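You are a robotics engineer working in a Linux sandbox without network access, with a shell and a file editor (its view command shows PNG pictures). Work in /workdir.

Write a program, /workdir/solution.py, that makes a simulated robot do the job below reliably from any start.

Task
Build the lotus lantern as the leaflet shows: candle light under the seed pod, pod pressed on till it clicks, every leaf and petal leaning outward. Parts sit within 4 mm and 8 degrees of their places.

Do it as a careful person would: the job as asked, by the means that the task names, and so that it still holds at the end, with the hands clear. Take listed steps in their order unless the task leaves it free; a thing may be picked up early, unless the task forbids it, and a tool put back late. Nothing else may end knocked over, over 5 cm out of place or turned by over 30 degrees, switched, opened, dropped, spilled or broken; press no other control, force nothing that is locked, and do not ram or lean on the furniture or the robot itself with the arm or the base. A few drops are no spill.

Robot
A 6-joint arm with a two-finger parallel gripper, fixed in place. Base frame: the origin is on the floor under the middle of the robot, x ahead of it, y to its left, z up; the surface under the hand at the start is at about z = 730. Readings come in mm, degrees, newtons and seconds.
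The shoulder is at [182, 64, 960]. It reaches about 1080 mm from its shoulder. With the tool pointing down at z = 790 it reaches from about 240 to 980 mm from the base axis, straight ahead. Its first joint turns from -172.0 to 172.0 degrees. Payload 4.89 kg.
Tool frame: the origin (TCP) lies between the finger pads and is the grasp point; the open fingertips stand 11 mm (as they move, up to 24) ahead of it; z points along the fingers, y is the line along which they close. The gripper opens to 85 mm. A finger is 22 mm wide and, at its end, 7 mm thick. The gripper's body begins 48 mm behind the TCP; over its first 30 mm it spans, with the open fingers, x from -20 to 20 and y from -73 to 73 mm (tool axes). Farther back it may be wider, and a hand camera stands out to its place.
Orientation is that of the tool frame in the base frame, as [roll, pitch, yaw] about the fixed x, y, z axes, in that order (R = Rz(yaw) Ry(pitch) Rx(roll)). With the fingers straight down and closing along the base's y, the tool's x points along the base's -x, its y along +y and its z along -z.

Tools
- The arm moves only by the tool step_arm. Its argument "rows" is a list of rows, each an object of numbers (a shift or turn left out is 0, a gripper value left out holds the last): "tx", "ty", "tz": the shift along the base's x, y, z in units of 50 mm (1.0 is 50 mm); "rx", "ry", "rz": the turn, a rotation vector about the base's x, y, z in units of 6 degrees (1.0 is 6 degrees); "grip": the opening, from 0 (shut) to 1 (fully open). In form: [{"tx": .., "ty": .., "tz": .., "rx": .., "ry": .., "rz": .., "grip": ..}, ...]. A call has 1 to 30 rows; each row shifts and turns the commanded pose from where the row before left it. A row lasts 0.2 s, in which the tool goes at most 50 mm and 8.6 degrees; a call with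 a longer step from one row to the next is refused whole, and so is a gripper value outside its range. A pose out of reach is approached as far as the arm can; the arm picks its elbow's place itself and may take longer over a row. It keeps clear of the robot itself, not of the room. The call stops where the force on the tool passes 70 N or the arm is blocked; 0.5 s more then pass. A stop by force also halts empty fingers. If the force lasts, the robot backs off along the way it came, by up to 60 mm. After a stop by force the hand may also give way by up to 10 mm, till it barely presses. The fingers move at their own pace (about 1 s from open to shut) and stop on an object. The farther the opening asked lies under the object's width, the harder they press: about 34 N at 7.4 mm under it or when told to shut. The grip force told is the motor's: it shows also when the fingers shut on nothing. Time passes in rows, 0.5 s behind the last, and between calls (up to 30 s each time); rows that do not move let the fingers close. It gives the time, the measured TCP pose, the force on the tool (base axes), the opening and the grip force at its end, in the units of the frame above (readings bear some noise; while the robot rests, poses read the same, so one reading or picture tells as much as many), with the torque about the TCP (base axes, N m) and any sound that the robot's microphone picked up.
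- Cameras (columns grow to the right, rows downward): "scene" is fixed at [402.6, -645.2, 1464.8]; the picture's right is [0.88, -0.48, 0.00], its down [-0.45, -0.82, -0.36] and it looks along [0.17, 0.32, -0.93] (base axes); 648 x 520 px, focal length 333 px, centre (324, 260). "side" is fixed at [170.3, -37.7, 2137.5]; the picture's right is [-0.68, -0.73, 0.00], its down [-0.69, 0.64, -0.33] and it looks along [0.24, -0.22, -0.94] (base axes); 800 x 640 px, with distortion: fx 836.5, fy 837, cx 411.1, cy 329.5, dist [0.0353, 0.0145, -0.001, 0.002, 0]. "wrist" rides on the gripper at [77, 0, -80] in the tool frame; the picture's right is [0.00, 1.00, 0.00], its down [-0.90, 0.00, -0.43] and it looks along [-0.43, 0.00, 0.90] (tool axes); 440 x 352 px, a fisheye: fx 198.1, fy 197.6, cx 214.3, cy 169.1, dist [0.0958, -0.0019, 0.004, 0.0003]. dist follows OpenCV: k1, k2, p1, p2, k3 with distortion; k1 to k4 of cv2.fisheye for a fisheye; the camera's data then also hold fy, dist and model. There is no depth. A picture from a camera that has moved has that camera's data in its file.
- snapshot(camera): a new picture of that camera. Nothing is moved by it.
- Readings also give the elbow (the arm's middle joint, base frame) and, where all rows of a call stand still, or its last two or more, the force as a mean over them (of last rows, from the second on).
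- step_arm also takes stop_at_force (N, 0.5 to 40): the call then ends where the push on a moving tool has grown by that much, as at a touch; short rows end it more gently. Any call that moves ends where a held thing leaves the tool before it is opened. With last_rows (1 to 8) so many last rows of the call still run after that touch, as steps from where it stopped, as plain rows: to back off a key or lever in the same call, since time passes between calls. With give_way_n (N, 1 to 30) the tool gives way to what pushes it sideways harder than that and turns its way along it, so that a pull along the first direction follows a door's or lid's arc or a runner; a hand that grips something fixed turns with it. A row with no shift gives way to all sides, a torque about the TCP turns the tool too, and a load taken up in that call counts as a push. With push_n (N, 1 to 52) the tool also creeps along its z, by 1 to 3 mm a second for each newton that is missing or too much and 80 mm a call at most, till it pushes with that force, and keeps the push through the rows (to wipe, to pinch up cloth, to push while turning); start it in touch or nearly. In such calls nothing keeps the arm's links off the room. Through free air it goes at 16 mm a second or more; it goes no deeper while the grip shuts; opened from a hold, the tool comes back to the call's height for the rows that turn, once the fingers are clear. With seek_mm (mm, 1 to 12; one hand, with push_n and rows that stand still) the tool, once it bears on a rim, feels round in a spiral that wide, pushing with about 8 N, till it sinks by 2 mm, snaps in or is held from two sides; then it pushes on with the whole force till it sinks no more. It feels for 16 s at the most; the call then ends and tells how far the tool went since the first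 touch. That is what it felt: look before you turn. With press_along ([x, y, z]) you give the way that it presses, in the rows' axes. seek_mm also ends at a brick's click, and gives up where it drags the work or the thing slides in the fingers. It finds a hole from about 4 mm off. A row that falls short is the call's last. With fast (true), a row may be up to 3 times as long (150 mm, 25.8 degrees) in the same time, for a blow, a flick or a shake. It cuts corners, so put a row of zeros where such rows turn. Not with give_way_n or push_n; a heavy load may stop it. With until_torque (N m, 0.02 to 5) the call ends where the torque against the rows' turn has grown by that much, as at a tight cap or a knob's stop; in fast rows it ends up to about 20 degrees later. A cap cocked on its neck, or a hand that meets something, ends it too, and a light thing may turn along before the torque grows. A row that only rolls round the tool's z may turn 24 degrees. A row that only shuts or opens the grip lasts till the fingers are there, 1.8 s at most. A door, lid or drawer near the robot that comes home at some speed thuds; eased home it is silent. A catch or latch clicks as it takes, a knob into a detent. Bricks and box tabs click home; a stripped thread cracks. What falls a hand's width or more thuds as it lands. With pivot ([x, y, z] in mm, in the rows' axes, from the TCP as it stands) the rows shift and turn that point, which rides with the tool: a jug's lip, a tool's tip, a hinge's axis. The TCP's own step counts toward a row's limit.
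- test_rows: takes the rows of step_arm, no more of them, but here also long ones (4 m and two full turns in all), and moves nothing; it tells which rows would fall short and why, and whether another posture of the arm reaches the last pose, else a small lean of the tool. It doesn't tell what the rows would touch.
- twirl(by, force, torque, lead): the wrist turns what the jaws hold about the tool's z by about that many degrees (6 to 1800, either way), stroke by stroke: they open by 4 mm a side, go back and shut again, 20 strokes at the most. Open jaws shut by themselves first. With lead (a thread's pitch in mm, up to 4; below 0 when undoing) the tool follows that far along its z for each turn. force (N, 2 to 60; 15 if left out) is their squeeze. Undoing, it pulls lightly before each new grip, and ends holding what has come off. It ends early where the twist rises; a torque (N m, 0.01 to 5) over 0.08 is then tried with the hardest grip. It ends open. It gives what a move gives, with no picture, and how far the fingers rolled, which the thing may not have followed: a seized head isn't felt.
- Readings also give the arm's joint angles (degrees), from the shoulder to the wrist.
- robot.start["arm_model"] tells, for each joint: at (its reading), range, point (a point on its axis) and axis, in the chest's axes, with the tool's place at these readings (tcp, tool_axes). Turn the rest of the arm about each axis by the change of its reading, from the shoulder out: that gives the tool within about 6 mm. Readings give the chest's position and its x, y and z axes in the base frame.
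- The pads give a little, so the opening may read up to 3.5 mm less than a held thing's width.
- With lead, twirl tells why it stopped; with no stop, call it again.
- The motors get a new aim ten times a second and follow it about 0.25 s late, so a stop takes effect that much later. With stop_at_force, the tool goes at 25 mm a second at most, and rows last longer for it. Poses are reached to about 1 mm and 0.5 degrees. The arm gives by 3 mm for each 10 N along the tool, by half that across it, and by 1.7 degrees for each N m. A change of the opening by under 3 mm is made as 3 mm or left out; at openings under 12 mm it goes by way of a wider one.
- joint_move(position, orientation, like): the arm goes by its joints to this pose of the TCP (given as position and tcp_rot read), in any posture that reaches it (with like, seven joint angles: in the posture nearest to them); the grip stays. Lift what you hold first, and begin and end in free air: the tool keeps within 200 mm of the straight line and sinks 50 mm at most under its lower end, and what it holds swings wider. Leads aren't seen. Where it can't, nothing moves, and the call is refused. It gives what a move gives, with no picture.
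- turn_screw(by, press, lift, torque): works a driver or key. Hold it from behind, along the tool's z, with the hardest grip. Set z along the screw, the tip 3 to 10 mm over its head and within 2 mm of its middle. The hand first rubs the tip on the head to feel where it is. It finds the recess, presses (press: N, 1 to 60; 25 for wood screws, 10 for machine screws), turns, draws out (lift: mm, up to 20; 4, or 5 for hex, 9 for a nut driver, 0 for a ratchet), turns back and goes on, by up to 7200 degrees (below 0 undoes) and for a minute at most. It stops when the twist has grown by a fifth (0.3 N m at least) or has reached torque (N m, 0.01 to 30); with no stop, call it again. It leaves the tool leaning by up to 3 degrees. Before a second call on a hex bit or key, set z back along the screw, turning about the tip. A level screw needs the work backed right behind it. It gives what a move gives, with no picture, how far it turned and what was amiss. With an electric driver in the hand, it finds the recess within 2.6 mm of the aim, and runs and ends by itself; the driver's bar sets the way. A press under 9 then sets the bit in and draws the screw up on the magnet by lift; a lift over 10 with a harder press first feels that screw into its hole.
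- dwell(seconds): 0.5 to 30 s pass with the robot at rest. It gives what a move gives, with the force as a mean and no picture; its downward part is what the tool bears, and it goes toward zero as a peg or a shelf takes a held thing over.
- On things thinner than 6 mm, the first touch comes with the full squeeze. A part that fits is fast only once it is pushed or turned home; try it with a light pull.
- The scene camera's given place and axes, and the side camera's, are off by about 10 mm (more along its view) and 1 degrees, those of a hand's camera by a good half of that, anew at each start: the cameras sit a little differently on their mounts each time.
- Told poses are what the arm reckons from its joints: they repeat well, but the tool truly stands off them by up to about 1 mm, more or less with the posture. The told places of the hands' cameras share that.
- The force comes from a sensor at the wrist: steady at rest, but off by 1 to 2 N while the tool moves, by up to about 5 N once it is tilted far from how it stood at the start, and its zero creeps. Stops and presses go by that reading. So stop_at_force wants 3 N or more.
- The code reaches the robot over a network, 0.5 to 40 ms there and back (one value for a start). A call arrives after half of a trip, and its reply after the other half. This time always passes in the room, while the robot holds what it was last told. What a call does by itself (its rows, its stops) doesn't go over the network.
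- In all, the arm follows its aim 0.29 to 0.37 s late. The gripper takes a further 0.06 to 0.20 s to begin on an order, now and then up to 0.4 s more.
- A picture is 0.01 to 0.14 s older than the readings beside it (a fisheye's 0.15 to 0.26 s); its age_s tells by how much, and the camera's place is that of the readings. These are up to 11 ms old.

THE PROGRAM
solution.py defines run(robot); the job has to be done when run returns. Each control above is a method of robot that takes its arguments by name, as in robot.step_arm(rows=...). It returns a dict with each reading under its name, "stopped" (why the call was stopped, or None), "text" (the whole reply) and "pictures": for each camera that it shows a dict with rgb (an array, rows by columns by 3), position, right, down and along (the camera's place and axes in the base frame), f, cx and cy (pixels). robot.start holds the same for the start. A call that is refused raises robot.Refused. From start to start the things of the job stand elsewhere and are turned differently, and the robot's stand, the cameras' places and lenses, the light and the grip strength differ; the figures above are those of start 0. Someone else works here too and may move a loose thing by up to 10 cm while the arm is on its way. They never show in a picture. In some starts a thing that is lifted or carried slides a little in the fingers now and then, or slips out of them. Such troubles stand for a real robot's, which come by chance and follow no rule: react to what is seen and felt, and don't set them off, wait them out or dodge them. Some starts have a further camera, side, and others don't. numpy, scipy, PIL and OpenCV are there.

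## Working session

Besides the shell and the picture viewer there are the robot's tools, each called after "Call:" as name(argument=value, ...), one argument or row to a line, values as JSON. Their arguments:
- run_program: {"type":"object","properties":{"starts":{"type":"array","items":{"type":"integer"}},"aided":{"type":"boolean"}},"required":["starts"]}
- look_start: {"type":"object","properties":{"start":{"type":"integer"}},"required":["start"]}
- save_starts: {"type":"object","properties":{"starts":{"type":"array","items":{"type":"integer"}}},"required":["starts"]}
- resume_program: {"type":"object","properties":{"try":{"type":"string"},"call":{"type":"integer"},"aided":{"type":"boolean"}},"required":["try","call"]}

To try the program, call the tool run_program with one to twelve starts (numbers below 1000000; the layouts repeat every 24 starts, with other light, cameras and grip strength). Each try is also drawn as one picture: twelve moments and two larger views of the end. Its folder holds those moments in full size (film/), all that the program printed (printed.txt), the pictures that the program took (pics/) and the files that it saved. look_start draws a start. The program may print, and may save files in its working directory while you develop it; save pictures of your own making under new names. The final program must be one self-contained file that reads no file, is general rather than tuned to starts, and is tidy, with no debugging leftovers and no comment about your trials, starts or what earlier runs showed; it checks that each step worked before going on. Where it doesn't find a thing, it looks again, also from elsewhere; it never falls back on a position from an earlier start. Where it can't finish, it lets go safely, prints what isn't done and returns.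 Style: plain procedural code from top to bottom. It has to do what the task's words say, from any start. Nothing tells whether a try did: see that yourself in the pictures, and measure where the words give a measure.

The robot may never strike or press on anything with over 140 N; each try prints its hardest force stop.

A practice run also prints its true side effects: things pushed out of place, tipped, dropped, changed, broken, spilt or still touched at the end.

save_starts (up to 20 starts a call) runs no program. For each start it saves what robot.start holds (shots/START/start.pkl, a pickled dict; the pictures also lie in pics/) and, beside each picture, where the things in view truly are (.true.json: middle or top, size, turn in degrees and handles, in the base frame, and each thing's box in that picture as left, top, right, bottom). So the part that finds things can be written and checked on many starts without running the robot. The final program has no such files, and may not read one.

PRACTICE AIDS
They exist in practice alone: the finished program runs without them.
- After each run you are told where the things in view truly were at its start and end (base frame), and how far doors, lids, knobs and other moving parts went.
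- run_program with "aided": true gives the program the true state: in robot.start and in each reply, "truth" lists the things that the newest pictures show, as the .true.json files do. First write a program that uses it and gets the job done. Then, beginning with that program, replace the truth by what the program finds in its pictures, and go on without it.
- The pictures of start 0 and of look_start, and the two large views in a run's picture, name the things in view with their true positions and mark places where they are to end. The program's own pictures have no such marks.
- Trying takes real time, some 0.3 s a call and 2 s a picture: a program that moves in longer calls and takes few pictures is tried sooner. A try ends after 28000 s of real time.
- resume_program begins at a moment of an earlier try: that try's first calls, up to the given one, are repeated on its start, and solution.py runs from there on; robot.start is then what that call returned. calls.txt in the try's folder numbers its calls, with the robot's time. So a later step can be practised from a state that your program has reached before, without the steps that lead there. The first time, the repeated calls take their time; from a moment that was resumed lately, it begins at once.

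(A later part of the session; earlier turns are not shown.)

```bash
cd /workdir && cat src/f_plan.py src/g_look.py
```

```text
# ---------------------------------------------------------------- keeping clear

CAMERA_BALLS = np.array([(82.0, 0.0, -92.0), (50.0, 0.0, -105.0)])
ROOM = 4.0  # the least angle to keep from a joint's limit
TIGHT = 0.8  # the least room for the fingers
MOST_LEAN = 78.0  # of the hand, from straight down


def hand_gap(tool, width, cloud):
    """How near the hand comes to the points; its upper parts are taken as a little larger than they are."""
    points = (cloud - tool[:3, 3]) @ tool[:3, :3]
    points = points[(points[:, 2] < finger_tip(width) + 15) & (np.abs(points[:, 1]) < 90)]
    least = min(np.linalg.norm(points - ball, axis=1).min(initial=49) - 34 for ball in CAMERA_BALLS)
    across, flat = np.abs(points[:, 0]), np.c_[np.abs(points[:, 1]), points[:, 2]]
    for (half, outline), extra in zip(hand_pieces(width), (0, 0, 1.5, 0, 3)):
        near = (across < half + 15) & (np.abs(flat - outline.mean(0)) < np.ptp(outline, axis=0) / 2 + 18).all(1)
        if near.any():
            normals = unit(np.roll(outline, -1, 0) - outline)[:, ::-1] * (-1, 1)
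            beside = (flat[near] @ normals.T - (outline * normals).sum(1)).max(1)
            least = min(least, np.maximum(beside, across[near] - half).min() - extra)
    return least


def finger_ends(tools, widths):
    """Points on the ends of both fingers, for each tool pose with its opening."""
    spots = grid([-11, 0, 11], [0, 7.5], [0]) + np.stack([0 * widths, widths / 2, finger_tip(widths)], -1)[..., None, :]
    return apply_all(tools, np.concatenate([spots, spots * (1, -1, 1)], -2))


def body_height(tools):
    """How high the hand's body and camera are above the bench."""
    body = np.vstack([grid([-38, 38], [-42, 42], [-63]), grid([-14, 14], [-65, 65], [-28])])
    return np.minimum(apply_all(tools, body)[..., 2].min(-1), apply_all(tools, CAMERA_BALLS)[..., 2].min(-1) - 32) - TABLE


def arm_room(job, tools):
    """The arm's room at tool poses: to its joints' limits in degrees, or to the bench and tall things in mm."""
    _, room, bends = posture(tools)
    links = np.concatenate([bends, apply_all(tools, np.array([(0.0, 0.0, -170.0)]))], -2)
    spots = np.concatenate([links[..., 1:, :] + share * (links[..., :-1, :] - links[..., 1:, :]) for share in (0, .2, .5)], -2)
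    away = np.minimum(job["tall"].query(spots, distance_upper_bound=110)[0], spots[..., 2] - TABLE - 25)
    return np.minimum(room, away.min(-1) - 68)


def fixed_things(job):
    return job["fixtures"] + [thing("base", job["base"])]


def everything(job, but=None):
    return fixed_things(job) + [part for part in job["parts"] if part is not but]


def note_tall_things(job):
    """What the arm has to pass over or round. The other kit's place, beyond its stand, counts as taken."""
    clouds = [each["cloud"][::5] for each in everything(job)]
    for stand in job["fixtures"][2:3]:
        side = np.sign(apply(inverse(job["bench"]), stand["centre"])[1])
        clouds.append(apply(stand["pose"], block((-200, 80, 0), (200, 400, 240), 20.0) * (1, side, 1)))
    cloud = np.vstack(clouds)
    job["tall"] = cKDTree(cloud[cloud[:, 2] > TABLE + 25])


def cloud_near(things, point, reach):
    cloud = np.vstack([each["cloud"] for each in things] + [np.zeros((0, 3))])
    away = np.linalg.norm(cloud - point, axis=1)
    return cloud[(away < reach) & ((away < 110) | (cloud[:, 2] > TABLE + 20))]


def lantern(job, places):
    """Parts as they sit in the lantern, for (kind, number) of their places."""
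    return [thing(kind, job["base"] @ seat(kind, number) @ turn(y=SAG * (kind in RINGS)), seat=number)
            for kind, number in places]


def covered(part, around):
    """Whether the part would meet another one if it were lifted."""
    tree = cKDTree(part["cloud"][:, :2])
    for other in around:
        if other["kind"] in COUNTS:
            away, nearest = tree.query(other["cloud"][:, :2], distance_upper_bound=2.0)
            close = np.isfinite(away)
            if np.sum(other["cloud"][close, 2] > part["cloud"][nearest[close], 2] + 1) > max(4, 0.5 * close.sum()):
                return True
    return False


# ---------------------------------------------------------------- choosing a grip

def grip_family(point, width, flaw, rolls, skews, offsets, depths):
    """Ways to close on a part at a point: tool poses in the part's frame, the width there, and how poor each is."""
    tilt, side, roll, skew, offset, depth = grid(np.arange(-172, 181, 8), [0, 180], rolls, skews, offsets, depths).T
    naught, axes = np.zeros(len(tilt)), np.eye(6)
    ahead = finger_tip(width) - depth - np.abs(np.sin(np.radians(roll))) * width / 2
    tools = (shift(*point) @ motions(np.outer(180 - tilt, axes[4])) @ motions(np.outer(roll, axes[3]))
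             @ motions(np.c_[offset, naught, -ahead, naught, naught, side + skew]))
    hold = np.clip(10 - np.abs(offset), 2.5, depth)
    poor = flaw + 6 / hold + 1 / depth + 0.05 * np.abs(offset) + (roll ** 2 + skew ** 2) * width / 8000 + 0.4 * (side > 0)
    return tools, naught + width, poor


def possible_grips(kind):
    """Grips that are good for fitting a part (petals: rim to rim, where they are widest), and all that will carry it."""
    point, width = SHAPES[kind]["grip"], SHAPES[kind]["width"]
    if kind in RINGS:
        families = [grip_family(point, width, 0, [0, -7, 7], [0], [0, -2, 2, -4, 4, -5.5, 5.5, -7, 7], [2.5, 3.3, 4.2, 5.5, 7]),
                    grip_family(point, width, 0.5, np.arange(-24, 25, 8), [0, -18, 18], [0, -7, 7, -14, 14], [1.2, 2.5, 5])]
        tools, widths, poor = grip_family(point, width + 1, 1, [0, -8, 8], [0], [0, -6, 6], [3, 6])
        families += [(about(point, turn(*angle * SHAPES[kind]["rest"][2, :3])) @ tools, widths, poor + abs(angle) / 25)
                     for angle in ((-48, -36, -24, -12, 12, 24, 36, 48) if kind == "green" else (-14, 14))]
        families += [grip_family(z * UP, 2 * TAB[1], 0.5, np.arange(-30, 31, 15), [0], [0], [2.5, 4, 6]) for z in (1, 7, 13)]
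    else:
        families = [grip_family(point, width, 0, [0], [0], [0, -5, 5], [6, 10, 15])]
    return {"fit": families[0], "carry": [np.concatenate(each) for each in zip(*families)]}


def leaning(tools):
    return np.degrees(np.arccos(np.clip(-tools[..., 2, 2], -1, 1)))


def over_bench(tools, widths):
    """Which of the tool poses point downward and keep the hand off the bench."""
    fit = leaning(tools) < MOST_LEAN
    fit[fit] = (finger_ends(tools[fit], widths[fit])[..., 2].min(-1) > TABLE) & (body_height(tools[fit]) > 4)
    return fit


def grip_costs(job, tools, widths, obstacles, beyond=np.inf):
    """How awkward tool poses are: infinite where the hand plainly has no room, and at least beyond where the arm hasn't."""
    costs, widths = np.full(tools.shape[:-2], np.inf), np.broadcast_to(widths, tools.shape[:-2])
    fit = over_bench(tools, widths)
    for spare, rise in ((1, 0), (2, 5), (2, 11)):
        ends = finger_ends(tools[fit], widths[fit] + spare) + rise * UP
        fit[fit] = np.isinf(obstacles.query(ends, distance_upper_bound=1.7)[0]).all(-1)
    for centres, radius in ((grid([0], [-52, 52], [-74]), 12), (np.array([(0, 0, -100), CAMERA_BALLS[0]]), 33)):
        fit[fit] = np.isinf(obstacles.query(apply_all(tools[fit], centres), distance_upper_bound=radius)[0]).all(-1)
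    room = arm_room(job, tools[fit])
    costs[fit] = (leaning(tools[fit]) / 45) ** 3 + np.where(room > ROOM, 1.5 * ramp(room, 20, ROOM), beyond + (ROOM - room) / 8)
    return costs


def way_off(tool):
    """The way up that keeps a part in the middle between the open fingers."""
    return unit(UP - tool[2, 1] * tool[:3, 1])


def hand_room(tool, width, own, around):
    """The room for the hand to come, close on a part and lift it (or the reverse), and the best opening for that."""
    room = 5.0
    for rise in (0, 15, 35, 60):
        room = min(room, hand_gap(shift(z=rise) @ tool, width, around))
        if room < TIGHT:
            return room, None
    openings = width + np.array([3.5, 6.0, 10.0, 15.0])
    rooms = [min(hand_gap(tool, opening, around) + 1.2, 1.2 * hand_gap(tool, opening, own)) for opening in openings]
    opening, room = openings[np.argmax(rooms)], min(room, max(rooms))
    for rise in (12, 35):
        lifted = shift(*rise * way_off(tool)) @ tool
        room = min(room, hand_gap(lifted, opening, around) + 1.2, 1.2 * hand_gap(lifted, opening, own))
    return room, opening


def crowding(room):
    return np.where(room < TIGHT, np.inf, 5 * ramp(room, 5, TIGHT) ** 3)


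def apart(tools, tool):
    """About how far the hand's parts lie from each other in two poses."""
    return np.linalg.norm((tools - tool)[..., :3, :] * (40, 40, 40, 1), axis=(-1, -2))


def tried_before(job, poses):
    """Extra costs for poses like those aimed at before without getting a part into the lantern."""
    return sum(3.5 * ramp(apart(poses, tried), 60, 10) for tried in job["tried"])


def choose_grip(job, part, purpose, goals, around):
    """The best way to take a part that also lets it be set down at one of the goal poses, or None."""
    kind, poses = part["kind"], part["pose"][None]
    if not len(goals) or covered(part, around):
        return None
    if kind not in RINGS:
        spins = np.arange(0, 180, 15) if abs(poses[0, 2, 2]) > 0.95 else [heading(poses[0, 2])]
        poses = level_poses(poses[0], [0], [0], spins)
    downward = (GRIPS[kind][purpose][0][:, :3, 2] @ -goals[:, 2, :3].T).max(1) > np.cos(np.radians(MOST_LEAN))
    grips, widths, poor = (each[downward] for each in GRIPS[kind][purpose])
    takes = poses[:, None] @ grips
    take_costs = grip_costs(job, takes, widths, tree_near(around, part["centre"], 160)) + poor
    usable = np.argsort(take_costs.min(0))[:min(1000, np.isfinite(take_costs).any(0).sum())]
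    if not len(usable):
        return None
    grips, widths, tools = grips[usable], widths[usable], (takes[:, usable], goals[:, None] @ grips[usable])
    costs = (take_costs[:, usable] + tried_before(job, tools[0]),
             grip_costs(job, tools[1], widths, tree_near(around, goals[0, :3, 3], 230)))
    # The room at both ends is worked out only for the grips that still look best; it also tells about their neighbours.
    extras, openings, clouds = [np.zeros_like(cost) for cost in costs], ({}, {}), {}
    while len(openings[0]) + len(openings[1]) < 700:
        sums = costs[0] + extras[0], costs[1] + extras[1]
        totals = sums[0].min(0) + sums[1].min(0)
        grip = totals.argmin()
        if np.isinf(totals[grip]):
            break
        ends = [(each[:, grip].argmin(), grip) for each in sums]
        if ends[0] in openings[0] and ends[1] in openings[1]:
            return {"tool": tools[0][ends[0]], "width": widths[grip], "opening": openings[0][ends[0]],
                    "held": inverse(grips[grip]), "purpose": purpose, "cost": sums[0][ends[0]]}
        end = int(ends[0] in openings[0])
        row, tool = ends[end][0], tools[end][ends[end]]
        if (end, row) not in clouds:
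            own = apply((poses, goals)[end][row], SHAPES[kind]["cloud"])
            clouds[end, row] = own, cloud_near(around, tool[:3, 3], 210)
        room, openings[end][ends[end]] = hand_room(tool, widths[grip], *clouds[end, row])
        similar = crowding(max(room, -1.2) + 0.3 * (apart(tools[end][row], tool) + np.abs(widths - widths[grip])))
        similar[[other for at, other in openings[end] if at == row and other != grip]] = 0
        extras[end][row] = np.maximum(extras[end][row], similar)
    return None


def choose_goal(job, goals, extras=0.0):
    """The goal pose at which the part in the hand is best set down, with the opening to let it go, or None."""
    kind, held = job["load"]
    tools, around, best = goals @ inverse(held), everything(job), (np.inf, None)
    room = arm_room(job, tools)
    costs = extras + np.where((room > ROOM - 2) & (body_height(tools) > 0), 1.5 * ramp(room, 20, ROOM), np.inf)
    costs += np.linalg.norm(goals[:, :3, 3] - job["tool"][:3, 3], axis=1) / 150
    costs += np.abs(posture(tools)[0][:, 5] - posture(job["tool"])[0][5]) / 400
    for number in np.argsort(costs):
        if costs[number] < best[0]:
            clouds = apply(goals[number], SHAPES[kind]["cloud"]), cloud_near(around, tools[number, :3, 3], 210)
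            room, opening = hand_room(tools[number], job["width"], *clouds)
            if costs[number] + crowding(room + 1.2) < best[0]:
                best = costs[number] + crowding(room + 1.2), (number, opening or job["width"] + 3.5)
    return best[1]


def bare_places(job, part, count):
    """Free spots on the bench near a part, well within reach and away from the lantern and the other kit."""
    cells = job["bare"].data[::3]
    cells = cells[job["bare"].query_ball_point(cells, 70, return_length=True) > 170]
    others = cKDTree(np.vstack([each["cloud"][::3, :2] for each in everything(job, part)]))
    room, reach = others.query(cells[:, :2])[0], np.linalg.norm(cells[:, :2] - AXIS[:2], axis=1)
    costs = np.linalg.norm(cells - part["centre"], axis=1)
    costs += 12 * np.maximum(90 - room, 0) + 6 * np.maximum(np.abs(reach - 590) - 150, 0)
    costs[(room < 60) | (np.linalg.norm(cells - job["base"][:3, 3], axis=1) < 230)] = np.inf
    costs[job["fixtures"][2]["tree"].query(cells, distance_upper_bound=130)[0] < 130] = np.inf
    places = []
    while len(places) < count and np.isfinite(costs).any():
        places.append(np.r_[cells[costs.argmin(), :2], TABLE])
        costs[np.linalg.norm(cells - places[-1], axis=1) < 80] = np.inf
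    return places


def resting_poses(kind, places, attitude):
    """Poses in which a part touches the bench at the places, turned every way."""
    shape = SHAPES[kind]
    lowest = apply(attitude, shape["cloud"])[:, 2].min()
    attitude = shift(*-apply(attitude, shape["centre"])[:2], -lowest) @ attitude
    return np.reshape([level_poses(shift(*place), [0], [0], np.arange(0, 360, 30)) for place in places], (-1, 4, 4)) @ attitude


def handy_poses(job, part):
    """Ways to lay a part down on the bare bench, the best first: each has poses, and how unhandy they are for the next grip.

    A petal that lies overturned can't be laid right side up at once; it is stood up so that it tips over the right way.
    """
    kind, shape = part["kind"], SHAPES[part["kind"]]
    if kind not in RINGS:
        attitudes = [(shape["rest"], [0]), (turn(y=88), [-45])]
    elif part["pose"][2, :3] @ shape["rest"][2, :3] > 0.2:
        attitudes = [(shape["rest"], [12, 38])]
    else:
        attitudes = [(turn(y=tip) @ shape["rest"], []) for tip in (0, -35, 35, -52, 52, -66, 66)]
        attitudes.append((shape["overturned"], [60, 75]))
    places, ways = bare_places(job, part, 4), []
    for attitude, tilts in attitudes:
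        poses = resting_poses(kind, places, attitude)
        extras = 5 * ramp(apart(poses, part["pose"]), 100, 30)
        for side, tilt in enumerate(tilts):
            grip = shift(*shape["grip"]) @ turn(y=180 - tilt) @ turn(z=180 * side) @ shift(z=-18)
< truncated lines 281-368 >
...for stop in path[[0, -1]]):
                return costs[number], tool
    return best


def choose_push(job, part, around, gain):
    """The best way to push a lying petal so that it gets easier to take by the gain at least, or None."""
    kind = part["kind"]
    if kind not in RINGS or part["pose"][2, 2] > 0.95:
        return None
    obstacles, cloud = tree_near(around, part["centre"], 180), cloud_near(around, part["centre"], 260)
    courses = push_courses(job, part, obstacles)
    ends = np.array([course[-1] @ part["pose"] for _, course in courses] + [part["pose"]])
    troubles = grip_troubles(job, kind, ends, obstacles)
    present, best = troubles[-1], (np.inf, None)
    for number in np.argsort(troubles[:-1]):
        if troubles[number] > min(present - gain, best[0] - 0.3):
            break
        point, course = courses[number]
        path = apply_all(course, point[None])[:, 0] - point
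        cost, tool = push_start(job, part, point, path, obstacles, cloud)
        if troubles[number] + cost / 2 < best[0]:
            plan = {"purpose": "push", "tool": tool, "opening": 0.0, "path": path + 3 * unit(path[1]), "end": ends[number]}
            best = troubles[number] + cost / 2, plan
    return best[1]


FINGERTIP_POSES = fingertip_poses()
GRIPS = {kind: possible_grips(kind) for kind in COUNTS}


# ---------------------------------------------------------------- getting about

HAND_BALLS = np.vstack([grid([0], [-47, -24, 0, 24, 47], [8, -14], [16]), grid([0], [-56, -20, 20, 56], [-40, -70], [24]),
                        (0, 0, -115, 56), np.r_[CAMERA_BALLS[0], 34]])
AIR = 14.0  # the least room for moves through the air
LOW_FLOOR, HIGH_FLOOR = TABLE + 48, TABLE + 112  # the hand keeps above these: when it knows the bench, and when not


def air_room(job, tools):
    """How far the hand and its load stay from everything at these tool poses."""
    balls = HAND_BALLS
    if job["load"]:
        cloud = apply(job["load"][1], SHAPES[job["load"][0]]["cloud"][::25])
        balls = np.vstack([balls, np.c_[cloud, np.full(len(cloud), 4.0)]])
    centres = apply_all(tools, balls[:, :3])
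    away = np.minimum(job["tall"].query(centres, distance_upper_bound=75)[0], centres[..., 2] - job["floor"])
    return (away - balls[:, 3]).min(-1)


def raised(pose, level):
    """The pose lifted to a level, and drawn toward the middle of the arm's range where it has to be."""
    pose = shift(z=max(level - pose[2, 3], 0)) @ pose
    outward = (posture(pose)[2][-1] - AXIS) * (1, 1, 0)
    for _ in range(12):
        if posture(pose)[1] < 1:
            pose = shift(*8 * np.sign(550 - np.linalg.norm(outward)) * unit(outward)) @ pose
    return pose


def route(job, goal):
    """A low and clear way to the goal: up, across and down. A load is kept over the bench and beside the lantern."""
    start, best = job["aim"], (np.inf, None)
    for rise in range(0, 361, 30):
        ends = [raised(pose, min(start[2, 3], goal[2, 3]) + rise) for pose in (start, goal)]
        for bow in (0, 0.2, -0.2, 0.45, -0.45):
            if rise + 100 * abs(bow) >= best[0]:
                break
            tools = sweep(*ends, bow)
            cost = rise + 100 * abs(bow) + 100 * max(AIR - air_room(job, tools).min(), 0)
            cost += 300 * max(1 - arm_room(job, tools).min(), 0)
            if job["load"]:
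                cost += 20 * np.sum(np.linalg.norm(tools[:, :2, 3] - job["base"][:2, 3], axis=1) < 140)
                cost += 60 * np.sum(job["table"].find_simplex(tools[:, :2, 3]) < 0)
            best = min(best, (cost, tools), key=lambda each: each[0])
    tools = best[1]
    up, down = line(start, tools[0], 40), line(tools[-1], goal, 35)
    return up * (not np.allclose(start, tools[0])) + list(tools[1:]) + down * (not np.allclose(goal, tools[-1]))


def travel(job, goal, opening=None):
    return send(job, route(job, goal), opening, rest=2)


# ---------------------------------------------------------------- looking

def look(job):
    """A wrist picture. The arm rests in free air for it, so its reading also corrects the reckoned aim."""
    aim, tool = job["aim"], job["tool"]
    job["aim"] = nudge(aim, aim[:3, 3], 0.4 * np.r_[(tool - aim)[:3, 3], turn_between(aim, tool)])
    view = make_view(job["robot"].snapshot(camera="wrist")["pictures"]["wrist"])
    view.update(tool=tool, width=job["width"])
    mount(job, view)
    return read_colours(job, view) if "wood" in job else view


def viewing_pose(job, point, direction, distance, facing):
    """A free pose from which the wrist camera sees a point from about that direction and distance."""
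    spin, down, aside, farther, swerve = grid(np.arange(0, 360, 20), [2, 14, 24], [-22, 0, 22], [1, 1.15, 1.4, 1.7, 2.2],
                                              [0, 0.3, -0.3, 0.7, 1.2]).T
    toward = unit(unit(direction) + np.outer(swerve, unit((AXIS - point) * (1, 1, 0))))
    level = motions(np.outer(spin + (facing or heading(job["aim"][:3, 0])), np.eye(6)[5])) @ turn(x=180)
    sight = unit(np.c_[-np.tan(np.radians(down)), np.tan(np.radians(aside)), np.ones(len(spin))])
    sight = np.einsum("nij,nj->ni", level[:, :3, :3], sight)
    lean = np.degrees(np.arccos(np.clip(-(sight * toward).sum(1), -1, 1)))
    steps = np.c_[point + toward * distance * farther[:, None], unit(np.cross(toward, sight)) * lean[:, None]]
    tools = motions(steps) @ level @ shift(*-job["eye"][:3, 3])
    angles, room, _ = posture(tools)
    costs = 6 * np.abs(swerve) + 6 * farther + (lean / 30) ** 2 + 99 * (room < ROOM + 3)
    if facing is None:
        costs += np.abs(angles[:, 5] - posture(job["aim"])[0][5]) / 70 + np.hypot(down - 14, aside) / 60
    else:
        costs += np.minimum(spin, 360 - spin) / 25 + np.hypot(down - 14, aside) / 15
    order = np.argsort(costs)
    for chunk in np.split(order, [20, 100, 400, 1200]):
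        free = (arm_room(job, tools[chunk]) > ROOM + 3) & (air_room(job, tools[chunk]) > AIR)
        if free.any():
            return tools[chunk[free.argmax()]]
    return job["aim"]


def look_at(job, point, direction, distance, facing=None):
    travel(job, viewing_pose(job, point, direction, distance, facing), None if job["load"] else 85)
    return look(job)


def look_around(job, point, count, slant, distance):
    """Pictures of a point from several sides."""
    sides = apply(turn(z=heading((job["aim"] @ job["eye"])[:3, 3] - point)), circle(slant, 1, count))
    return [look_at(job, point, side, distance) for side in sides]


def find_base(job):
    """Finds the base and fits the wrist camera's mounting to it. Gives the far and the near pictures, or None."""
    told = job["eye"]
    first = [make_view(picture) for name, picture in job["robot"].start["pictures"].items() if name != "side"]
    for place in 2 * spot_base(first, job["tool"][:3, 3], 900, 3):
        facing, job["eye"] = heading(AXIS - place), told
        far = [look_at(job, place, apply(turn(z=facing), (0.25, 0, 1)), 435, facing)]
        place = spot_base(far, place, 240, 1)[0]
        for side in (-150, 150):
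            far.append(look_at(job, place + apply(turn(z=facing), (0, side, 0)), apply(turn(z=facing), (0.25, 0, 1)), 435, facing))
        near = [look_at(job, place + 45 * UP, apply(turn(z=facing), (x, y, 1)), 205, facing + spin - 15)
                for spin, x, y in ((-120, 0, 0), (-40, 0, 0.4), (0, 0.45, 0), (40, 0, -0.4), (120, 0, 0))]
        if calibrate(job, near, first_base(job, near, place)) > 0.4:
            measure_wood(job, near)
            return [[read_colours(job, mount(job, view)) for view in views] for views in (far, near)]
    return None


def look_over_bench(job, stagger=0.0):
    """Pictures of the whole work place, from above anything that may stand there."""
    job["floor"], bench = HIGH_FLOOR, job["bench"]
    rows = (-200, (-330, -110, 110, 330)), (-30, (360, 180, -180, -360)), (130, (-330, -110, 110, 330))
    views = [look_at(job, apply(bench, (x - stagger, y - stagger, 0)), UP - 0.25 * bench[:3, 0], 300, heading(-bench[:3, 0]))
             for x, ys in rows for y in ys]
    job["floor"] = LOW_FLOOR
    return views


def get_bearings(job):
    """Finds the base, the leaflets, the racks and the parts. Tells whether the base is there."""
    found = find_base(job)
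    if not found:
        return False
    far, near = found
    find_bench(job, far)
    note_tall_things(job)
    views = near + look_over_bench(job)
    calibrate(job, [view for view in far + views if unit((view["pose"] - job["base"])[:3, 3])[2] > 0.68])
    for view in far + views:
        mount(job, view)
    find_fixtures(job, far + views)
    find_table(job, far + views)
    update_parts(job, views, apply(job["bench"], (-30, -40, 0)), (370, 500))
    return True


def loose_parts(job):
    return [part for part in job["parts"] if "seat" not in part]


def second_look(job, views, part, **options):
    """The part as fitted to new pictures, with its merit there and the share of it that nothing hides."""
    shape = SHAPES[part["kind"]]
    others = tree_near(everything(job, part), part["centre"], 130)
    pose, quality = refine(job, views, part["kind"], part["pose"], others, **options)
    shown = np.mean([unhidden(view, apply(part["pose"], shape["hulls"][0][::5]), others) for view in views])
    merit = quality + likeness(views, shape, pose[None])[0] - oddness(shape, pose[None])[0]
    return thing(part["kind"], pose, quality=quality, merit=merit, shown=shown)


def free_seats(job, kind):
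    taken = [part.get("seat") for part in job["parts"] if part["kind"] == kind]
    return [number for number in range(COUNTS[kind]) if number not in taken]


def sits_right(job, part, number):
    """Whether a part is within the allowed distance and angle of a place in the lantern."""
    off = inverse(job["base"] @ seat(part["kind"], number)) @ part["pose"]
    outward = part["kind"] not in RINGS or off[0, 0] > 0.9
    return outward and np.linalg.norm(apply(off, 12 * UP) - 12 * UP) < 3.8 and off[2, 2] > np.cos(np.radians(7.8))


def update_parts(job, views, middle, half):
    """Brings the list of parts up to date for a rectangle about a place on the bench."""
    sure, doubted = [], []
    for part in job["parts"]:
        offset = np.abs((part["centre"] - middle) @ job["bench"][:3, :2])
        if "seat" in part or (offset > np.subtract(half, 45)).any():
            sure.append(part)
            continue
        near, aside = best_views(views, part["centre"], 6), offset.max() > 20
        seen = second_look(job, near, part)
        if seen["merit"] > SURE - 0.1:
            (sure if seen["merit"] > (SURE if aside else SURE + 0.25) else doubted).append(seen)
        elif seen["shown"] < 0.5 or (aside and likeness(near, SHAPES[part["kind"]], part["pose"][None])[0] > 0.1):
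            doubted.append(part)
    parts = find_parts(job, views, sure, middle, half, SURE)
    for part in doubted:
        same = [other["centre"] for other in parts if other["kind"] == part["kind"]]
        if len(same) < COUNTS[part["kind"]] and all(np.linalg.norm(part["centre"] - centre) > 25 for centre in same):
            parts.append(part)
    job["parts"] = find_parts(job, views, parts, middle, half, LIKELY)
    for part in loose_parts(job):
        for number in free_seats(job, part["kind"]):
            if part["kind"] != "pod" and sits_right(job, part, number):
                part["seat"] = number
    set_base(job, job["base"])


def inspect(job, point):
    update_parts(job, look_around(job, point, 3, 0.42, 180), point, (160, 160))
    job["focus"], job["fresh"] = point, True


def survey(job, stagger):
    update_parts(job, look_over_bench(job, stagger), apply(job["bench"], (-40, -60, 0)), (460, 620))
    if len(job["parts"]) < sum(COUNTS.values()):
        middle = job["base"][:3, 3] + 50 * UP
        update_parts(job, look_around(job, middle, 5, 0.7, 230), middle, (200, 200))


def set_base(job, base):
    """Notes the base's pose; the parts that sit in it go with it."""
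    seated = [(part["kind"], part["seat"]) for part in job["parts"] if "seat" in part]
    job["base"] = base if base[:3, 0] @ job["base"][:3, 0] > 0 else base @ turn(z=180)
    job["parts"] = loose_parts(job) + lantern(job, seated)
    note_tall_things(job)


def track_base(job, views):
    """Fits the base's place and turn to the socket rims that still show. Tells whether it is seen there."""
    base, held, moved = job["base"], np.diag([1, 1, 999, 999, 999, 2.0]), np.zeros(6)
    load = [thing(job["load"][0], job["tool"] @ job["load"][1])] if job["load"] else []
    others = tree_near(job["parts"] + load, base[:3, 3] + 80 * UP, 190)
    shown = np.concatenate([unhidden(view, apply(base, SOCKET_EDGES[0]), others) for view in views])
    for reach in (3.0, 2.0, 1.5, 1.5):
        points, rates, misses, weights = (np.concatenate(each) for each in zip(*[rim_edges(view, base, reach) for view in views]))
        step = solve(motion_rows(points, rates, base[:3, 3]), misses, weights * shown, 0.3 * reach, held, -held @ moved)
        base, moved = nudge(base, base[:3, 3], step), moved + step
    quality = np.sum(weights * shown * (np.abs(misses) < 0.7)) / max(shown.sum(), 30)
    if quality > 0.3:
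        set_base(job, base)
    return quality > 0.3


def find_base_again(job):
    views, base = look_around(job, job["base"][:3, 3] + 45 * UP, 3, 0.25, 240), job["base"]
    if track_base(job, views):
        return True
    for view in views:
        set_base(job, guess_base(view, base[:3, 3], 105))
        if track_base(job, views):
            return True
        set_base(job, base)
    return False


def see_load(job, view, margin=0.0):
    """Fits the held part's pose in the hand to a picture, if that beats the known pose by the margin. Gives the quality."""
    (kind, held), tool = job["load"], view["tool"]
    shape, known = SHAPES[kind], tool @ held
    others = tree_near(job["parts"], known[:3, 3], 130)
    prior = np.diag([1.2, 2, 1.2] + ([0.6, 0.3, 0.6] if kind in RINGS else [5, 2, 5])) @ np.kron(np.eye(2), tool[:3, :3].T)
    kept = refine(job, [view], kind, known, others, (1.5,), 8 * prior)[1]
    fits = [refine(job, [view], kind, known, others, prior=prior)]
    if fits[0][1] < 0.7:
        pivot = shift(*apply(held, shape["grip"]))
        steps = grid(np.arange(-9, 10, 3), [0], np.arange(-4, 9, 4), [-12, 0, 12], np.arange(-40, 41, 8), [-12, 0, 12])
        poses = tool @ pivot @ motions(steps) @ inverse(pivot) @ held
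        scores = likeness([view], shape, poses) - 0.002 * np.linalg.norm(steps * (3, 3, 5, 1, 1, 1), axis=1)
        fits += [refine(job, [view], kind, pose, others, (5.0, 4.0, 3.0, 2.0, 1.5, 1.5), 0.6 * prior)
                 for pose in poses[np.argsort(-scores)[:6]]]
    pose, quality = max(fits, key=lambda fit: fit[1] - 0.2 * np.tanh(gap(fit[0], known, shape["hulls"][-1]) / 8))
    if quality > 0.4 and (not margin or quality > kept + margin):
        job["load"] = kind, inverse(tool) @ pose
    return max(quality, kept)
```

```bash
cd /workdir && cat src/h_work.py dev/hooks.py dev/make.sh dev/ed.py
```

```text
# ---------------------------------------------------------------- handling parts

HOVER = 55.0
GUARD = 7.0  # a push that ends a careful move
# Where to try, in turn, when a part doesn't go in: outward and sideways, in steps.
SEARCH = np.array([(0, 0), (1, 0), (-1, 0), (0, 1), (0, -1), (2, 0), (-2, 0), (1, 1), (-1, -1), (1, -1), (-1, 1)])


def holding(job):
    return job["width"] > 4


def lower(job, goal, slow):
    """Moves to the goal, carefully for the last stretch. Tells whether it got there."""
    way = (job["aim"] - goal)[:3, 3]
    if np.linalg.norm(way) > slow and not move(job, shift(*slow * unit(way)) @ goal, 14):
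        return False
    return move(job, goal, 2.5, stop_at_force=GUARD) or np.linalg.norm((job["tool"] - goal)[:3, 3]) < 2.5


def let_go(job, opening):
    """Opens the fingers and draws them away from the part."""
    set_grip(job, opening)
    job["load"], way = None, way_off(job["aim"])
    clear = shift(*20 * way) @ job["aim"]
    send(job, line(job["aim"], clear, 5) + line(clear, shift(*(HOVER - 20) * way) @ clear, 14), rest=2)


def approach(job, part, plan):
    """Brings the hand over a part and looks once more. Gives the tool's pose at the part, or None if that has gone."""
    way = UP if plan["purpose"] == "push" else way_off(plan["tool"])
    if not travel(job, shift(*HOVER * way) @ plan["tool"], plan["opening"]):
        return None
    seen = second_look(job, [look(job)], part, prior=np.diag([1.5, 1.5, 30, 30, 30, 1]))
    if seen["quality"] < 0.3:
        return plan["tool"] if seen["shown"] < 0.3 else None
    return shift(*seen["centre"] - part["centre"]) @ plan["tool"]


def push(job, tool, path):
    """Sets the shut fingertips down beside a part, just clear of what is under them, and moves them along a path."""
    move(job, shift(z=14) @ tool, 14, rest=3)
    zero = job["force"]
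    for height in (11, 8, 5.5, 3.5, 2, 1, 0):
        move(job, shift(z=height) @ tool, rest=2)
        load = job["force"][2] - zero[2]
        if load > 1.5:
            height += load / 3
            break
    if height < 4:
        send(job, [shift(*stop + height * UP) @ tool for stop in path], stop_at_force=GUARD - 2)
        move(job, shift(*path[-2] - path[-1]) @ job["aim"])
    move(job, shift(z=HOVER) @ job["aim"], 10, rest=2)


def take(job, part, plan, tool):
    """Picks a part up. Tells whether the hand holds it well enough for the purpose."""
    fitting = plan["purpose"] == "fit"
    if lower(job, tool, 16):
        set_grip(job, 0)
        if abs(job["width"] - plan["width"]) < (3.5 if fitting else 0.25 * plan["width"]):
            job["load"] = part["kind"], inverse(job["tool"]) @ tool @ plan["held"]
            if move(job, shift(z=18) @ tool, 3, stop_at_force=GUARD + 3) and move(job, shift(z=HOVER) @ tool, 14, rest=2):
                if holding(job) and (see_load(job, look(job)) > 0.4 or not fitting):
                    job["parts"] = [other for other in job["parts"] if other is not part]
                    note_tall_things(job)
                    return True
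            if holding(job):
                lower(job, shift(z=2) @ tool, 40)
    let_go(job, plan["opening"])
    return False


def put_down(job, part):
    """Lays the held part on a free spot of the bench, or else back where it was."""
    kind, held = job["load"]
    goal, opening = part["pose"], job["width"] + 10
    for goals, extras in handy_poses(job, part):
        choice = choose_goal(job, goals, extras)
        if choice:
            goal, opening = goals[choice[0]], choice[1]
            break
    if travel(job, shift(z=HOVER) @ goal @ inverse(held)):
        known = see_load(job, look(job), 0.15) > 0.4
        cloud = SHAPES[kind]["cloud"]
        lowest = np.vstack([apply(job["aim"] @ job["load"][1], cloud), finger_ends(job["aim"], np.array(job["width"]))])[:, 2].min()
        lower(job, shift(z=apply(goal, cloud)[:, 2].min() + 1.5 - lowest) @ job["aim"], 10 if known else 35)
    if holding(job):
        job["parts"].append(thing(kind, job["tool"] @ job["load"][1]))
        note_tall_things(job)
    let_go(job, opening)


def seat_poses(job, kind):
    """The free places for a kind of part in the lantern: their numbers and poses."""
    free = [(number, spin) for number in free_seats(job, kind) for spin in ([0] if kind in RINGS else range(0, 360, 30))]
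    return [number for number, _ in free], np.array([job["base"] @ seat(kind, number) @ turn(z=spin) for number, spin in free])


def held_back(job, way, zero):
    """Whether something holds the part back when the hand takes it a little that way."""
    start = job["aim"]
    for step in np.arange(1.0, 4.6, 0.7):
        move(job, shift(*step * way) @ start, rest=2)
        if (zero - job["force"]) @ way > 1.2:
            return move(job, start)
    move(job, start)
    return False


def press_home(job, kind, home):
    """Feels the held part down into its place, step by step. Tells whether it is all the way in."""
    depth = DEPTHS[kind]
    move(job, shift(z=depth + 2.5) @ home, 4, rest=3)
    zero, height, aside = job["force"], depth + 2.0, np.zeros(2)
    while True:
        left, force = job["tool"][2, 3] - home[2, 3], job["force"] - zero
        clicked = kind == "pod" and ("snap" in job["text"] or "click" in job["text"])
        at_mouth, on_the_way, at_bottom = (7, 30, 30) if kind == "pod" else (3, 12, 5)
        if clicked or force[2] > (at_mouth if left > depth - 4 else on_the_way if left > 1.5 else at_bottom):
            break
        if left < -7 or height < -25 or not holding(job):
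            return False
        height -= 2.6 if 4 < left < depth - 4 and force[2] < 4 else 1.3
        aside += 0.08 * np.clip(force[:2], -6, 6) * (np.abs(force[:2]) > 1.5)
        move(job, shift(*aside, height) @ home, rest=2)
    move(job, shift(z=max(force[2] - 2, 0) / 3.5) @ job["aim"])
    if clicked or left > 3.5 or kind == "candle":
        return clicked or left < 3.5
    return held_back(job, UP if kind == "pod" else 0.5 * UP + (job["tool"] @ job["load"][1])[:3, 1], zero)


def insert(job, goal):
    """Brings the held part to its place, looking before each try. Tells whether it is home."""
    kind, place = job["load"][0], inverse(job["base"]) @ goal

    def tool_at(height, x=0.0, y=0.0):
        return shift(z=height) @ job["base"] @ place @ shift(x, y) @ inverse(job["load"][1])

    for _ in range(3):
        if not travel(job, tool_at(HOVER)):
            return False
        view = look(job)
        if see_load(job, view, 0.22) < 0.3:
            return False
        if track_base(job, [view]):
            break
        if not find_base_again(job):
            return False
    for x, y in SEARCH * (2.2 if kind in RINGS else 1.2):
        over = tool_at(DEPTHS[kind] + 7)
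        if arm_room(job, over) < 0 or not move(job, over, 10, rest=2):
            return False
        view = look(job)
        see_load(job, view, 0.36 if kind == "white" else 0.15)
        track_base(job, [view])
        if press_home(job, kind, tool_at(0, x, y)):
            return True
        if not holding(job):
            return False
        move(job, shift(z=over[2, 3] - job["aim"][2, 3]) @ job["aim"], 4)
    return False


def fit_load(job, part):
    """Puts the held part in a free place of the lantern, or else back on the bench. Tells whether it is in."""
    kind = part["kind"]
    numbers, goals = seat_poses(job, kind)
    # The places in line with the arm are the hardest to get at, so they are filled first.
    choice = choose_goal(job, goals, 2 - 2 * (goals[:, :3, 0] @ unit((job["base"][:3, 3] - AXIS) * (1, 1, 0))) ** 4)
    if choice and insert(job, goals[choice[0]]):
        let_go(job, choice[1])
        job["parts"] += lantern(job, [(kind, numbers[choice[0]])])
        note_tall_things(job)
        return True
    if choice:
        move(job, shift(z=40) @ job["aim"], 8)
    if holding(job):
        put_down(job, part)
    job["load"] = None
    return False


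def check_lantern(job):
    """Looks the lantern over; parts that are seen not to be in their places count as loose. Tells whether all are right."""
    middle = job["base"][:3, 3] + 60 * UP
    views = look_around(job, middle, 5, 0.6, 230)
    if not track_base(job, views):
        find_base_again(job)
    parts, right = loose_parts(job), True
    for part in job["parts"]:
        if "seat" in part:
            seen = second_look(job, views, part, prior=np.diag([2, 2, 2, 1.5, 1.5, 1.5]))
            if seen["shown"] < 0.35 or (seen["quality"] > 0.3 and sits_right(job, seen, part["seat"])):
                parts.append(part)
            else:
                parts, right = parts + [seen] * (seen["quality"] > 0.3), False
    job["parts"] = parts
    if not right:
        update_parts(job, views, middle, (240, 240))
    return right


# ---------------------------------------------------------------- the job

EASY = 6.0  # the most that a grip may cost to be taken without more ado


def in_the_way(job, part):
    """Whether a loose part lies where the finished lantern would cover it or make it hard to get at."""
    if "in the way" not in part:
        away = np.linalg.norm(part["cloud"][:, :2] - job["base"][:2, 3], axis=1).min()
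        part["in the way"] = away < 135 or np.linalg.norm(part["centre"] - AXIS) > 1020
        if 135 <= away < 230:
            finished = lantern(job, [(kind, number) for kind in RINGS for number in range(COUNTS[kind])])
            plan = choose_carry(job, part, fixed_things(job) + finished)
            part["in the way"] = not plan or plan["cost"] > 5
    return part["in the way"]


def choose_hold(job, part, its_turn):
    """The way to take a part: to fit it straight away if that goes well enough, else to lay it ready. None if neither goes."""
    around = everything(job, part)
    fit = choose_grip(job, part, "fit", seat_poses(job, part["kind"])[1], around) if its_turn else None
    if fit and fit["cost"] < EASY:
        return fit
    carry = choose_carry(job, part, around)
    return fit if fit and (not carry or fit["cost"] < carry["cost"] + 4) else carry


def neighbours(job, part):
    """The loose parts that lie close to a part, or hinder the grip that would be best without them."""
    alone = dict(job, parts=[each for each in job["parts"] if "seat" in each])
    note_tall_things(alone)
    plan, found = choose_carry(alone, part, everything(alone)), []
    for other in loose_parts(job):
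        room = other["tree"].query(part["cloud"][::5])[0].min() - 25
        if plan:
            alone["tall"] = cKDTree(other["cloud"] * (other["cloud"][:, 2:] > TABLE + 25))
            room = min(room, hand_gap(plan["tool"], plan["opening"], other["cloud"]), arm_room(alone, plan["tool"]))
        if room < ROOM and other is not part:
            found.append(other)
    return found


def with_neighbours(job, group):
    """The parts of a group, and after them their neighbours."""
    yield from group
    known = [id(part) for part in group]
    for other in (other for part in group for other in neighbours(job, part)):
        if id(other) not in known:
            known.append(id(other))
            yield other


def next_task(job, kind):
    """The part to handle next and the plan for it, or None: first what is in the way, then the step's own parts.

    Where none of them is easy to take, their neighbours are cleared away, then a push is tried, and last a poor grip.
    """
    loose = sorted(loose_parts(job), key=lambda part: np.linalg.norm(part["centre"] - job["focus"]))
    clutter = [part for part in loose if kind in RINGS and in_the_way(job, part)]
    for group in (clutter, [part for part in loose if part["kind"] == kind]):
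        tasks = []
        for part in with_neighbours(job, group):
            its_turn = part["kind"] == kind and (group is not clutter or all(other is part for other in clutter))
            plan = choose_hold(job, part, its_turn)
            if plan and plan["cost"] < EASY + 1 + (plan["purpose"] == "fit"):
                return part, plan
            tasks.append((part, plan))
        poor = [task for task in tasks if task[1]]
        for gain in [0.3] * (job["pushes"] < 3) if poor else [0.3, -1.5] * (job["pushes"] < 8 or group is not clutter):
            for part, _ in tasks:
                plan = choose_push(job, part, everything(job, part), gain)
                if plan:
                    return part, plan
        if poor:
            return min(poor, key=lambda task: task[1]["cost"])
    return None


def do_task(job, part, plan):
    """Carries a plan out; unless the part went into the lantern, looks where it ended."""
    centre, pushing = SHAPES[part["kind"]]["centre"], plan["purpose"] == "push"
    job["pushes"] = (job["pushes"] + 1) * pushing
    tool, place = approach(job, part, plan), part["centre"]
    if tool is not None and pushing:
        push(job, tool, plan["path"])
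        place = apply(plan["end"], centre)
    elif tool is not None and take(job, part, plan, tool):
        if plan["purpose"] == "carry":
            put_down(job, part)
        elif fit_load(job, part):
            return
        place = apply(job["tool"] @ plan["held"], centre)
        place[2] = TABLE + (60 if np.linalg.norm(place[:2] - job["base"][:2, 3]) < 120 else 10)
    job["tried"].append(plan["tool"])
    inspect(job, place)


def build(job):
    """Works through the leaflet's steps, checking the lantern after each. Tells whether it is finished."""
    checked, surveys, expected = [], 0, sum(COUNTS.values())
    for _ in range(200):
        steps = [kind for kind in COUNTS if free_seats(job, kind) or kind not in checked]
        if not steps:
            return True
        if not free_seats(job, steps[0]):
            checked += steps[:1] * check_lantern(job)
            continue
        task = next_task(job, steps[0]) if len(job["parts"]) >= expected else None
        if task is None:
            surveys += 1
            if surveys > 9:
                break
            survey(job, 60 * (surveys % 3))
        expected = len(job["parts"])
        if task and job["fresh"] and np.linalg.norm(task[0]["centre"] - job["focus"]) < 60:
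            job["fresh"] = False
            do_task(job, *task)
        elif task:
            inspect(job, task[0]["centre"])
    return False


def run(robot):
    job = {"robot": robot, "load": None, "fixtures": [], "parts": [], "tried": [], "pushes": 0, "fresh": False,
           "floor": HIGH_FLOOR, "tall": cKDTree(np.zeros((1, 3)))}
    take_reading(job, robot.start)
    job["aim"], job["focus"] = job["tool"], job["tool"][:3, 3]
    job["eye"] = inverse(job["tool"]) @ make_view(robot.start["pictures"]["wrist"])["pose"]
    if not get_bearings(job):
        print("Not done: the lantern's base wasn't found.")
    elif build(job):
        print("The lantern is built.")
    else:
        missing = [f"{len(free_seats(job, kind))} {kind}" for kind in COUNTS if free_seats(job, kind)]
        print("Not done. Parts still to be fitted:", ", ".join(missing))


# ======== DEV HOOKS
import os, pickle, time, sys, traceback
np.set_printoptions(precision=1, suppress=True, linewidth=200); cv2.setNumThreads(1)
OUT = open('out.txt', 'w'); D = {'call': 0, 'time': 0, 'depth': 0, 'job': None}; REC = open('rec.pkl', 'wb')
def say(*a): print('%4d %4.0f' % (D['call'], D['time']), ' ' * D['depth'], *a, file=OUT, flush=True)
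def rec(tag, **k):
    job = D['job']
    pickle.dump(dict(k, tag=tag, call=D['call'], parts=[(p['kind'], p['pose'], p.get('seat')) for p in job['parts']], fixtures=[(p['kind'], p['pose']) for p in job['fixtures']],
                     **{n: job.get(n) for n in ('base', 'eye', 'bench', 'load', 'tool', 'aim', 'width', 'wood', 'balance', 'tried', 'pushes', 'floor', 'focus', 'fresh')}), REC); REC.flush()
class Spy:
    def __init__(s, r): s.r = r; s.start = r.start; s.Refused = r.Refused
    def __getattr__(s, n):
        def f(**k):
            D['call'] += 1; r = getattr(s.r, n)(**k); D['time'] = r.get('time_s', D['time'])
            h = [l for l in r['text'].split('\n') if 'heard' in l or 'out of reach' in l]
            if r.get('stopped') or h: say('!!', (r.get('stopped') or '')[:110], [x[:100] for x in h], r.get('contact_force'), r.get('gripper_width'))
            if n == 'snapshot' and r.get('truth'): D['truth'] = r['truth']
            return r
        return f
def desc(p):
    job = D['job']; c = apply(inverse(job['bench']), p['centre'])
    return '%s(%d,%d,z%d r%d t%d)' % (p['kind'], *c, np.hypot(*(p['centre'] - AXIS)[:2]), np.degrees(np.arccos(np.clip(p['pose'][2, 2], -1, 1))))
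def pdesc(pl):
    if 'held' not in pl: return 'push %s n%d lean%d' % ((pl['path'][-1] @ D['job']['bench'][:3, :2]).round(), len(pl['path']), np.degrees(np.arccos(-pl['tool'][2, 2])))
    g = inverse(pl['held']); return '%s c%.1f w%.0f o%.0f lean%d t%d%s' % (pl['purpose'], pl['cost'], pl['width'], pl['opening'], np.degrees(np.arccos(-pl['tool'][2, 2])), np.degrees(np.arctan2(g[0, 2], -g[2, 2])), 'T' * int(g[0, 0] > 0))
def hook(name, before=None, after=None, indent=0):
    f = globals()[name]
    def g(*a, **k):
        loc = {}
        def tr(frame, ev, arg):
            if frame.f_code is not f.__code__: return None
            loc['frame'] = frame; sys.settrace(None)
        m = before(*a, **k) if before else None
        D['depth'] += indent; sys.settrace(tr)
        r = f(*a, **k)
        D['depth'] -= indent
        if after: after(r, dict(loc.pop('frame').f_locals), m)
        return r
    globals()[name] = g
def setjob(job, reply): D['job'] = job
hook('take_reading', setjob)
def a_look(r, l, m): r['call'] = D['call']; rec('look')
hook('look', None, a_look)
hook('calibrate', None, lambda r, l, m: say('calibrate %.2f' % r, D['job']['base'][:3, 3]))
hook('find_table', None, lambda r, l, m: rec('table', bare=D['job']['bare'].data))
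def a_upd(r, l, m):
    P = D['job']['parts']; far = lambda A, B: [p for p in A if not any(q['kind'] == p['kind'] and gap(q['pose'], p['pose'], [(0, 0, 0), SHAPES[p['kind']]['centre']]) < 7 and ('seat' in p) == ('seat' in q) for q in B)]
    new, gone = far(P, m), far(m, P)
    if new or gone: say('parts', len(P), 'new', ['%s %.2f' % (desc(p), p.get('merit', 9)) for p in new if len(new) < 9 or p.get('merit', 9) < 1.1], 'gone', [desc(p) for p in gone], 'doubted', len(l['doubted']))
    rec('update', views=[v['call'] for v in l['views']], middle=l['middle'], half=l['half'])
hook('update_parts', lambda job, *a, **k: list(job['parts']), a_upd)
def b_task(job, part, plan): say('TASK', desc(part), pdesc(plan), 'm%.2f' % part.get('merit', 0), 'cpu%d' % time.process_time()); rec('task', part=(part['kind'], part['pose']), plan=plan)
hook('do_task', b_task, None, 1)
hook('approach', None, lambda r, l, m: say('approach', r is not None, 'q%.2f s%.1f' % (l['seen']['quality'], l['seen']['shown']) if 'seen' in l else '', l['seen']['centre'] - l['part']['centre'] if 'seen' in l else ''))
hook('take', lambda *a: D.update(w=None), lambda r, l, m: say('take', r, 'w', D.get('w')))
hook('held_back', None, lambda r, l, m: D.update(hb='%s@%.1f' % (r, l['step'])))
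hook('push', None, lambda r, l, m: say('pushed at %.1f load %.1f' % (l['height'], l['load'])))
hook('set_grip', None, lambda r, l, m: D.update(w=D['job']['width']) if l['opening'] == 0 else None)
def a_see(r, l, m):
    d = inverse(m) @ D['job']['load'][1]; rec('load', prior=m)
    say(' load q%.2f/k%.2f' % (l['quality'], l['kept']), d[:3, 3], turn_between(np.eye(4), d))
hook('see_load', lambda job, v, m=0: job['load'][1], a_see)
hook('track_base', None, lambda r, l, m: say(' base q%.2f n%d' % (l['quality'], l['shown'].sum()), l['moved'][[0, 1, 5]]))
def b_press(job, kind, home): D['press'] = (home, [])
def a_press(r, l, m): say('press', r, ' '.join('%.1f:%.0f' % (z, f[2] - l['zero'][2]) for z, f in D.pop('press')[1][1:]), 'aside', l['aside'], D.pop('hb', ''))
hook('press_home', b_press, a_press)
hook('send', None, lambda r, l, m: D['press'][1].append((D['job']['tool'][2, 3] - D['press'][0][2, 3], D['job']['force'])) if 'press' in D else None)
hook('route', None, lambda r, l, m: say('ROUTE cost %.0f air %.0f arm %.0f' % (l['best'][0], air_room(D['job'], l['tools']).min(), arm_room(D['job'], l['tools']).min())) if l['best'][0] > 500 else None)
hook('fit_load', None, lambda r, l, m: say('FIT', r, l['kind'], l['choice'] and (l['numbers'][l['choice'][0]], round(float(l['choice'][1]), 1))))
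hook('put_down', None, lambda r, l, m: say('PUT', l['choice'] and (float(l['extras'][l['choice'][0]]), round(float(l['choice'][1]), 1)), desc(thing(l['kind'], l['goal']))))
def a_second(r, l, m):
    p = l['part']
    if 'seat' in p:
        off = inverse(D['job']['base'] @ seat(p['kind'], p['seat'])) @ r['pose']; ok = r['shown'] < .35 or (r['quality'] > .3 and sits_right(D['job'], r, p['seat']))
        D.setdefault('sits', []).append('%s%d q%.2f s%.1f d%.1f a%.0f%s' % (p['kind'][:2], p['seat'], r['quality'], r['shown'], np.linalg.norm(apply(off, 12 * UP) - 12 * UP), np.degrees(np.arccos(min(1, off[2, 2]))), '' if ok else ' BAD'))
hook('second_look', None, a_second)
hook('check_lantern', None, lambda r, l, m: (say('CHECK', r, ' | '.join(D.pop('sits', []))), rec('check', views=[v['call'] for v in l['views']])))
hook('survey', lambda job, s: (say('SURVEY', [desc(p) for p in loose_parts(job)]), rec('survey')))
hook('find_base_again', None, lambda r, l, m: say('BASE AGAIN', r))
_run = run
def run(robot):
    try: _run(Spy(robot))
    except Exception: say(traceback.format_exc()); print('CRASH')
    import resource; say('END cpu%d mem%d' % (time.process_time(), resource.getrusage(0).ru_maxrss / 1024))
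#!/bin/bash
cd /workdir; cat src/*.py > solution.py; [ "$1" = final ] || cat dev/hooks.py "$@" >> solution.py; python3 -m py_compile solution.py && wc -l solution.py
import re
def sub(f, a, b, n=1):
    s=open(f).read(); assert s.count(a)>=1, (f,a); assert n==0 or s.count(a)==n,(f,a,s.count(a)); open(f,'w').write(s.replace(a,b))
def cut(f, start, end, new):
    s=open(f).read(); i=s.index(start); j=s.index(end,i+1) if end else len(s); open(f,'w').write(s[:i]+new+s[j:])
```

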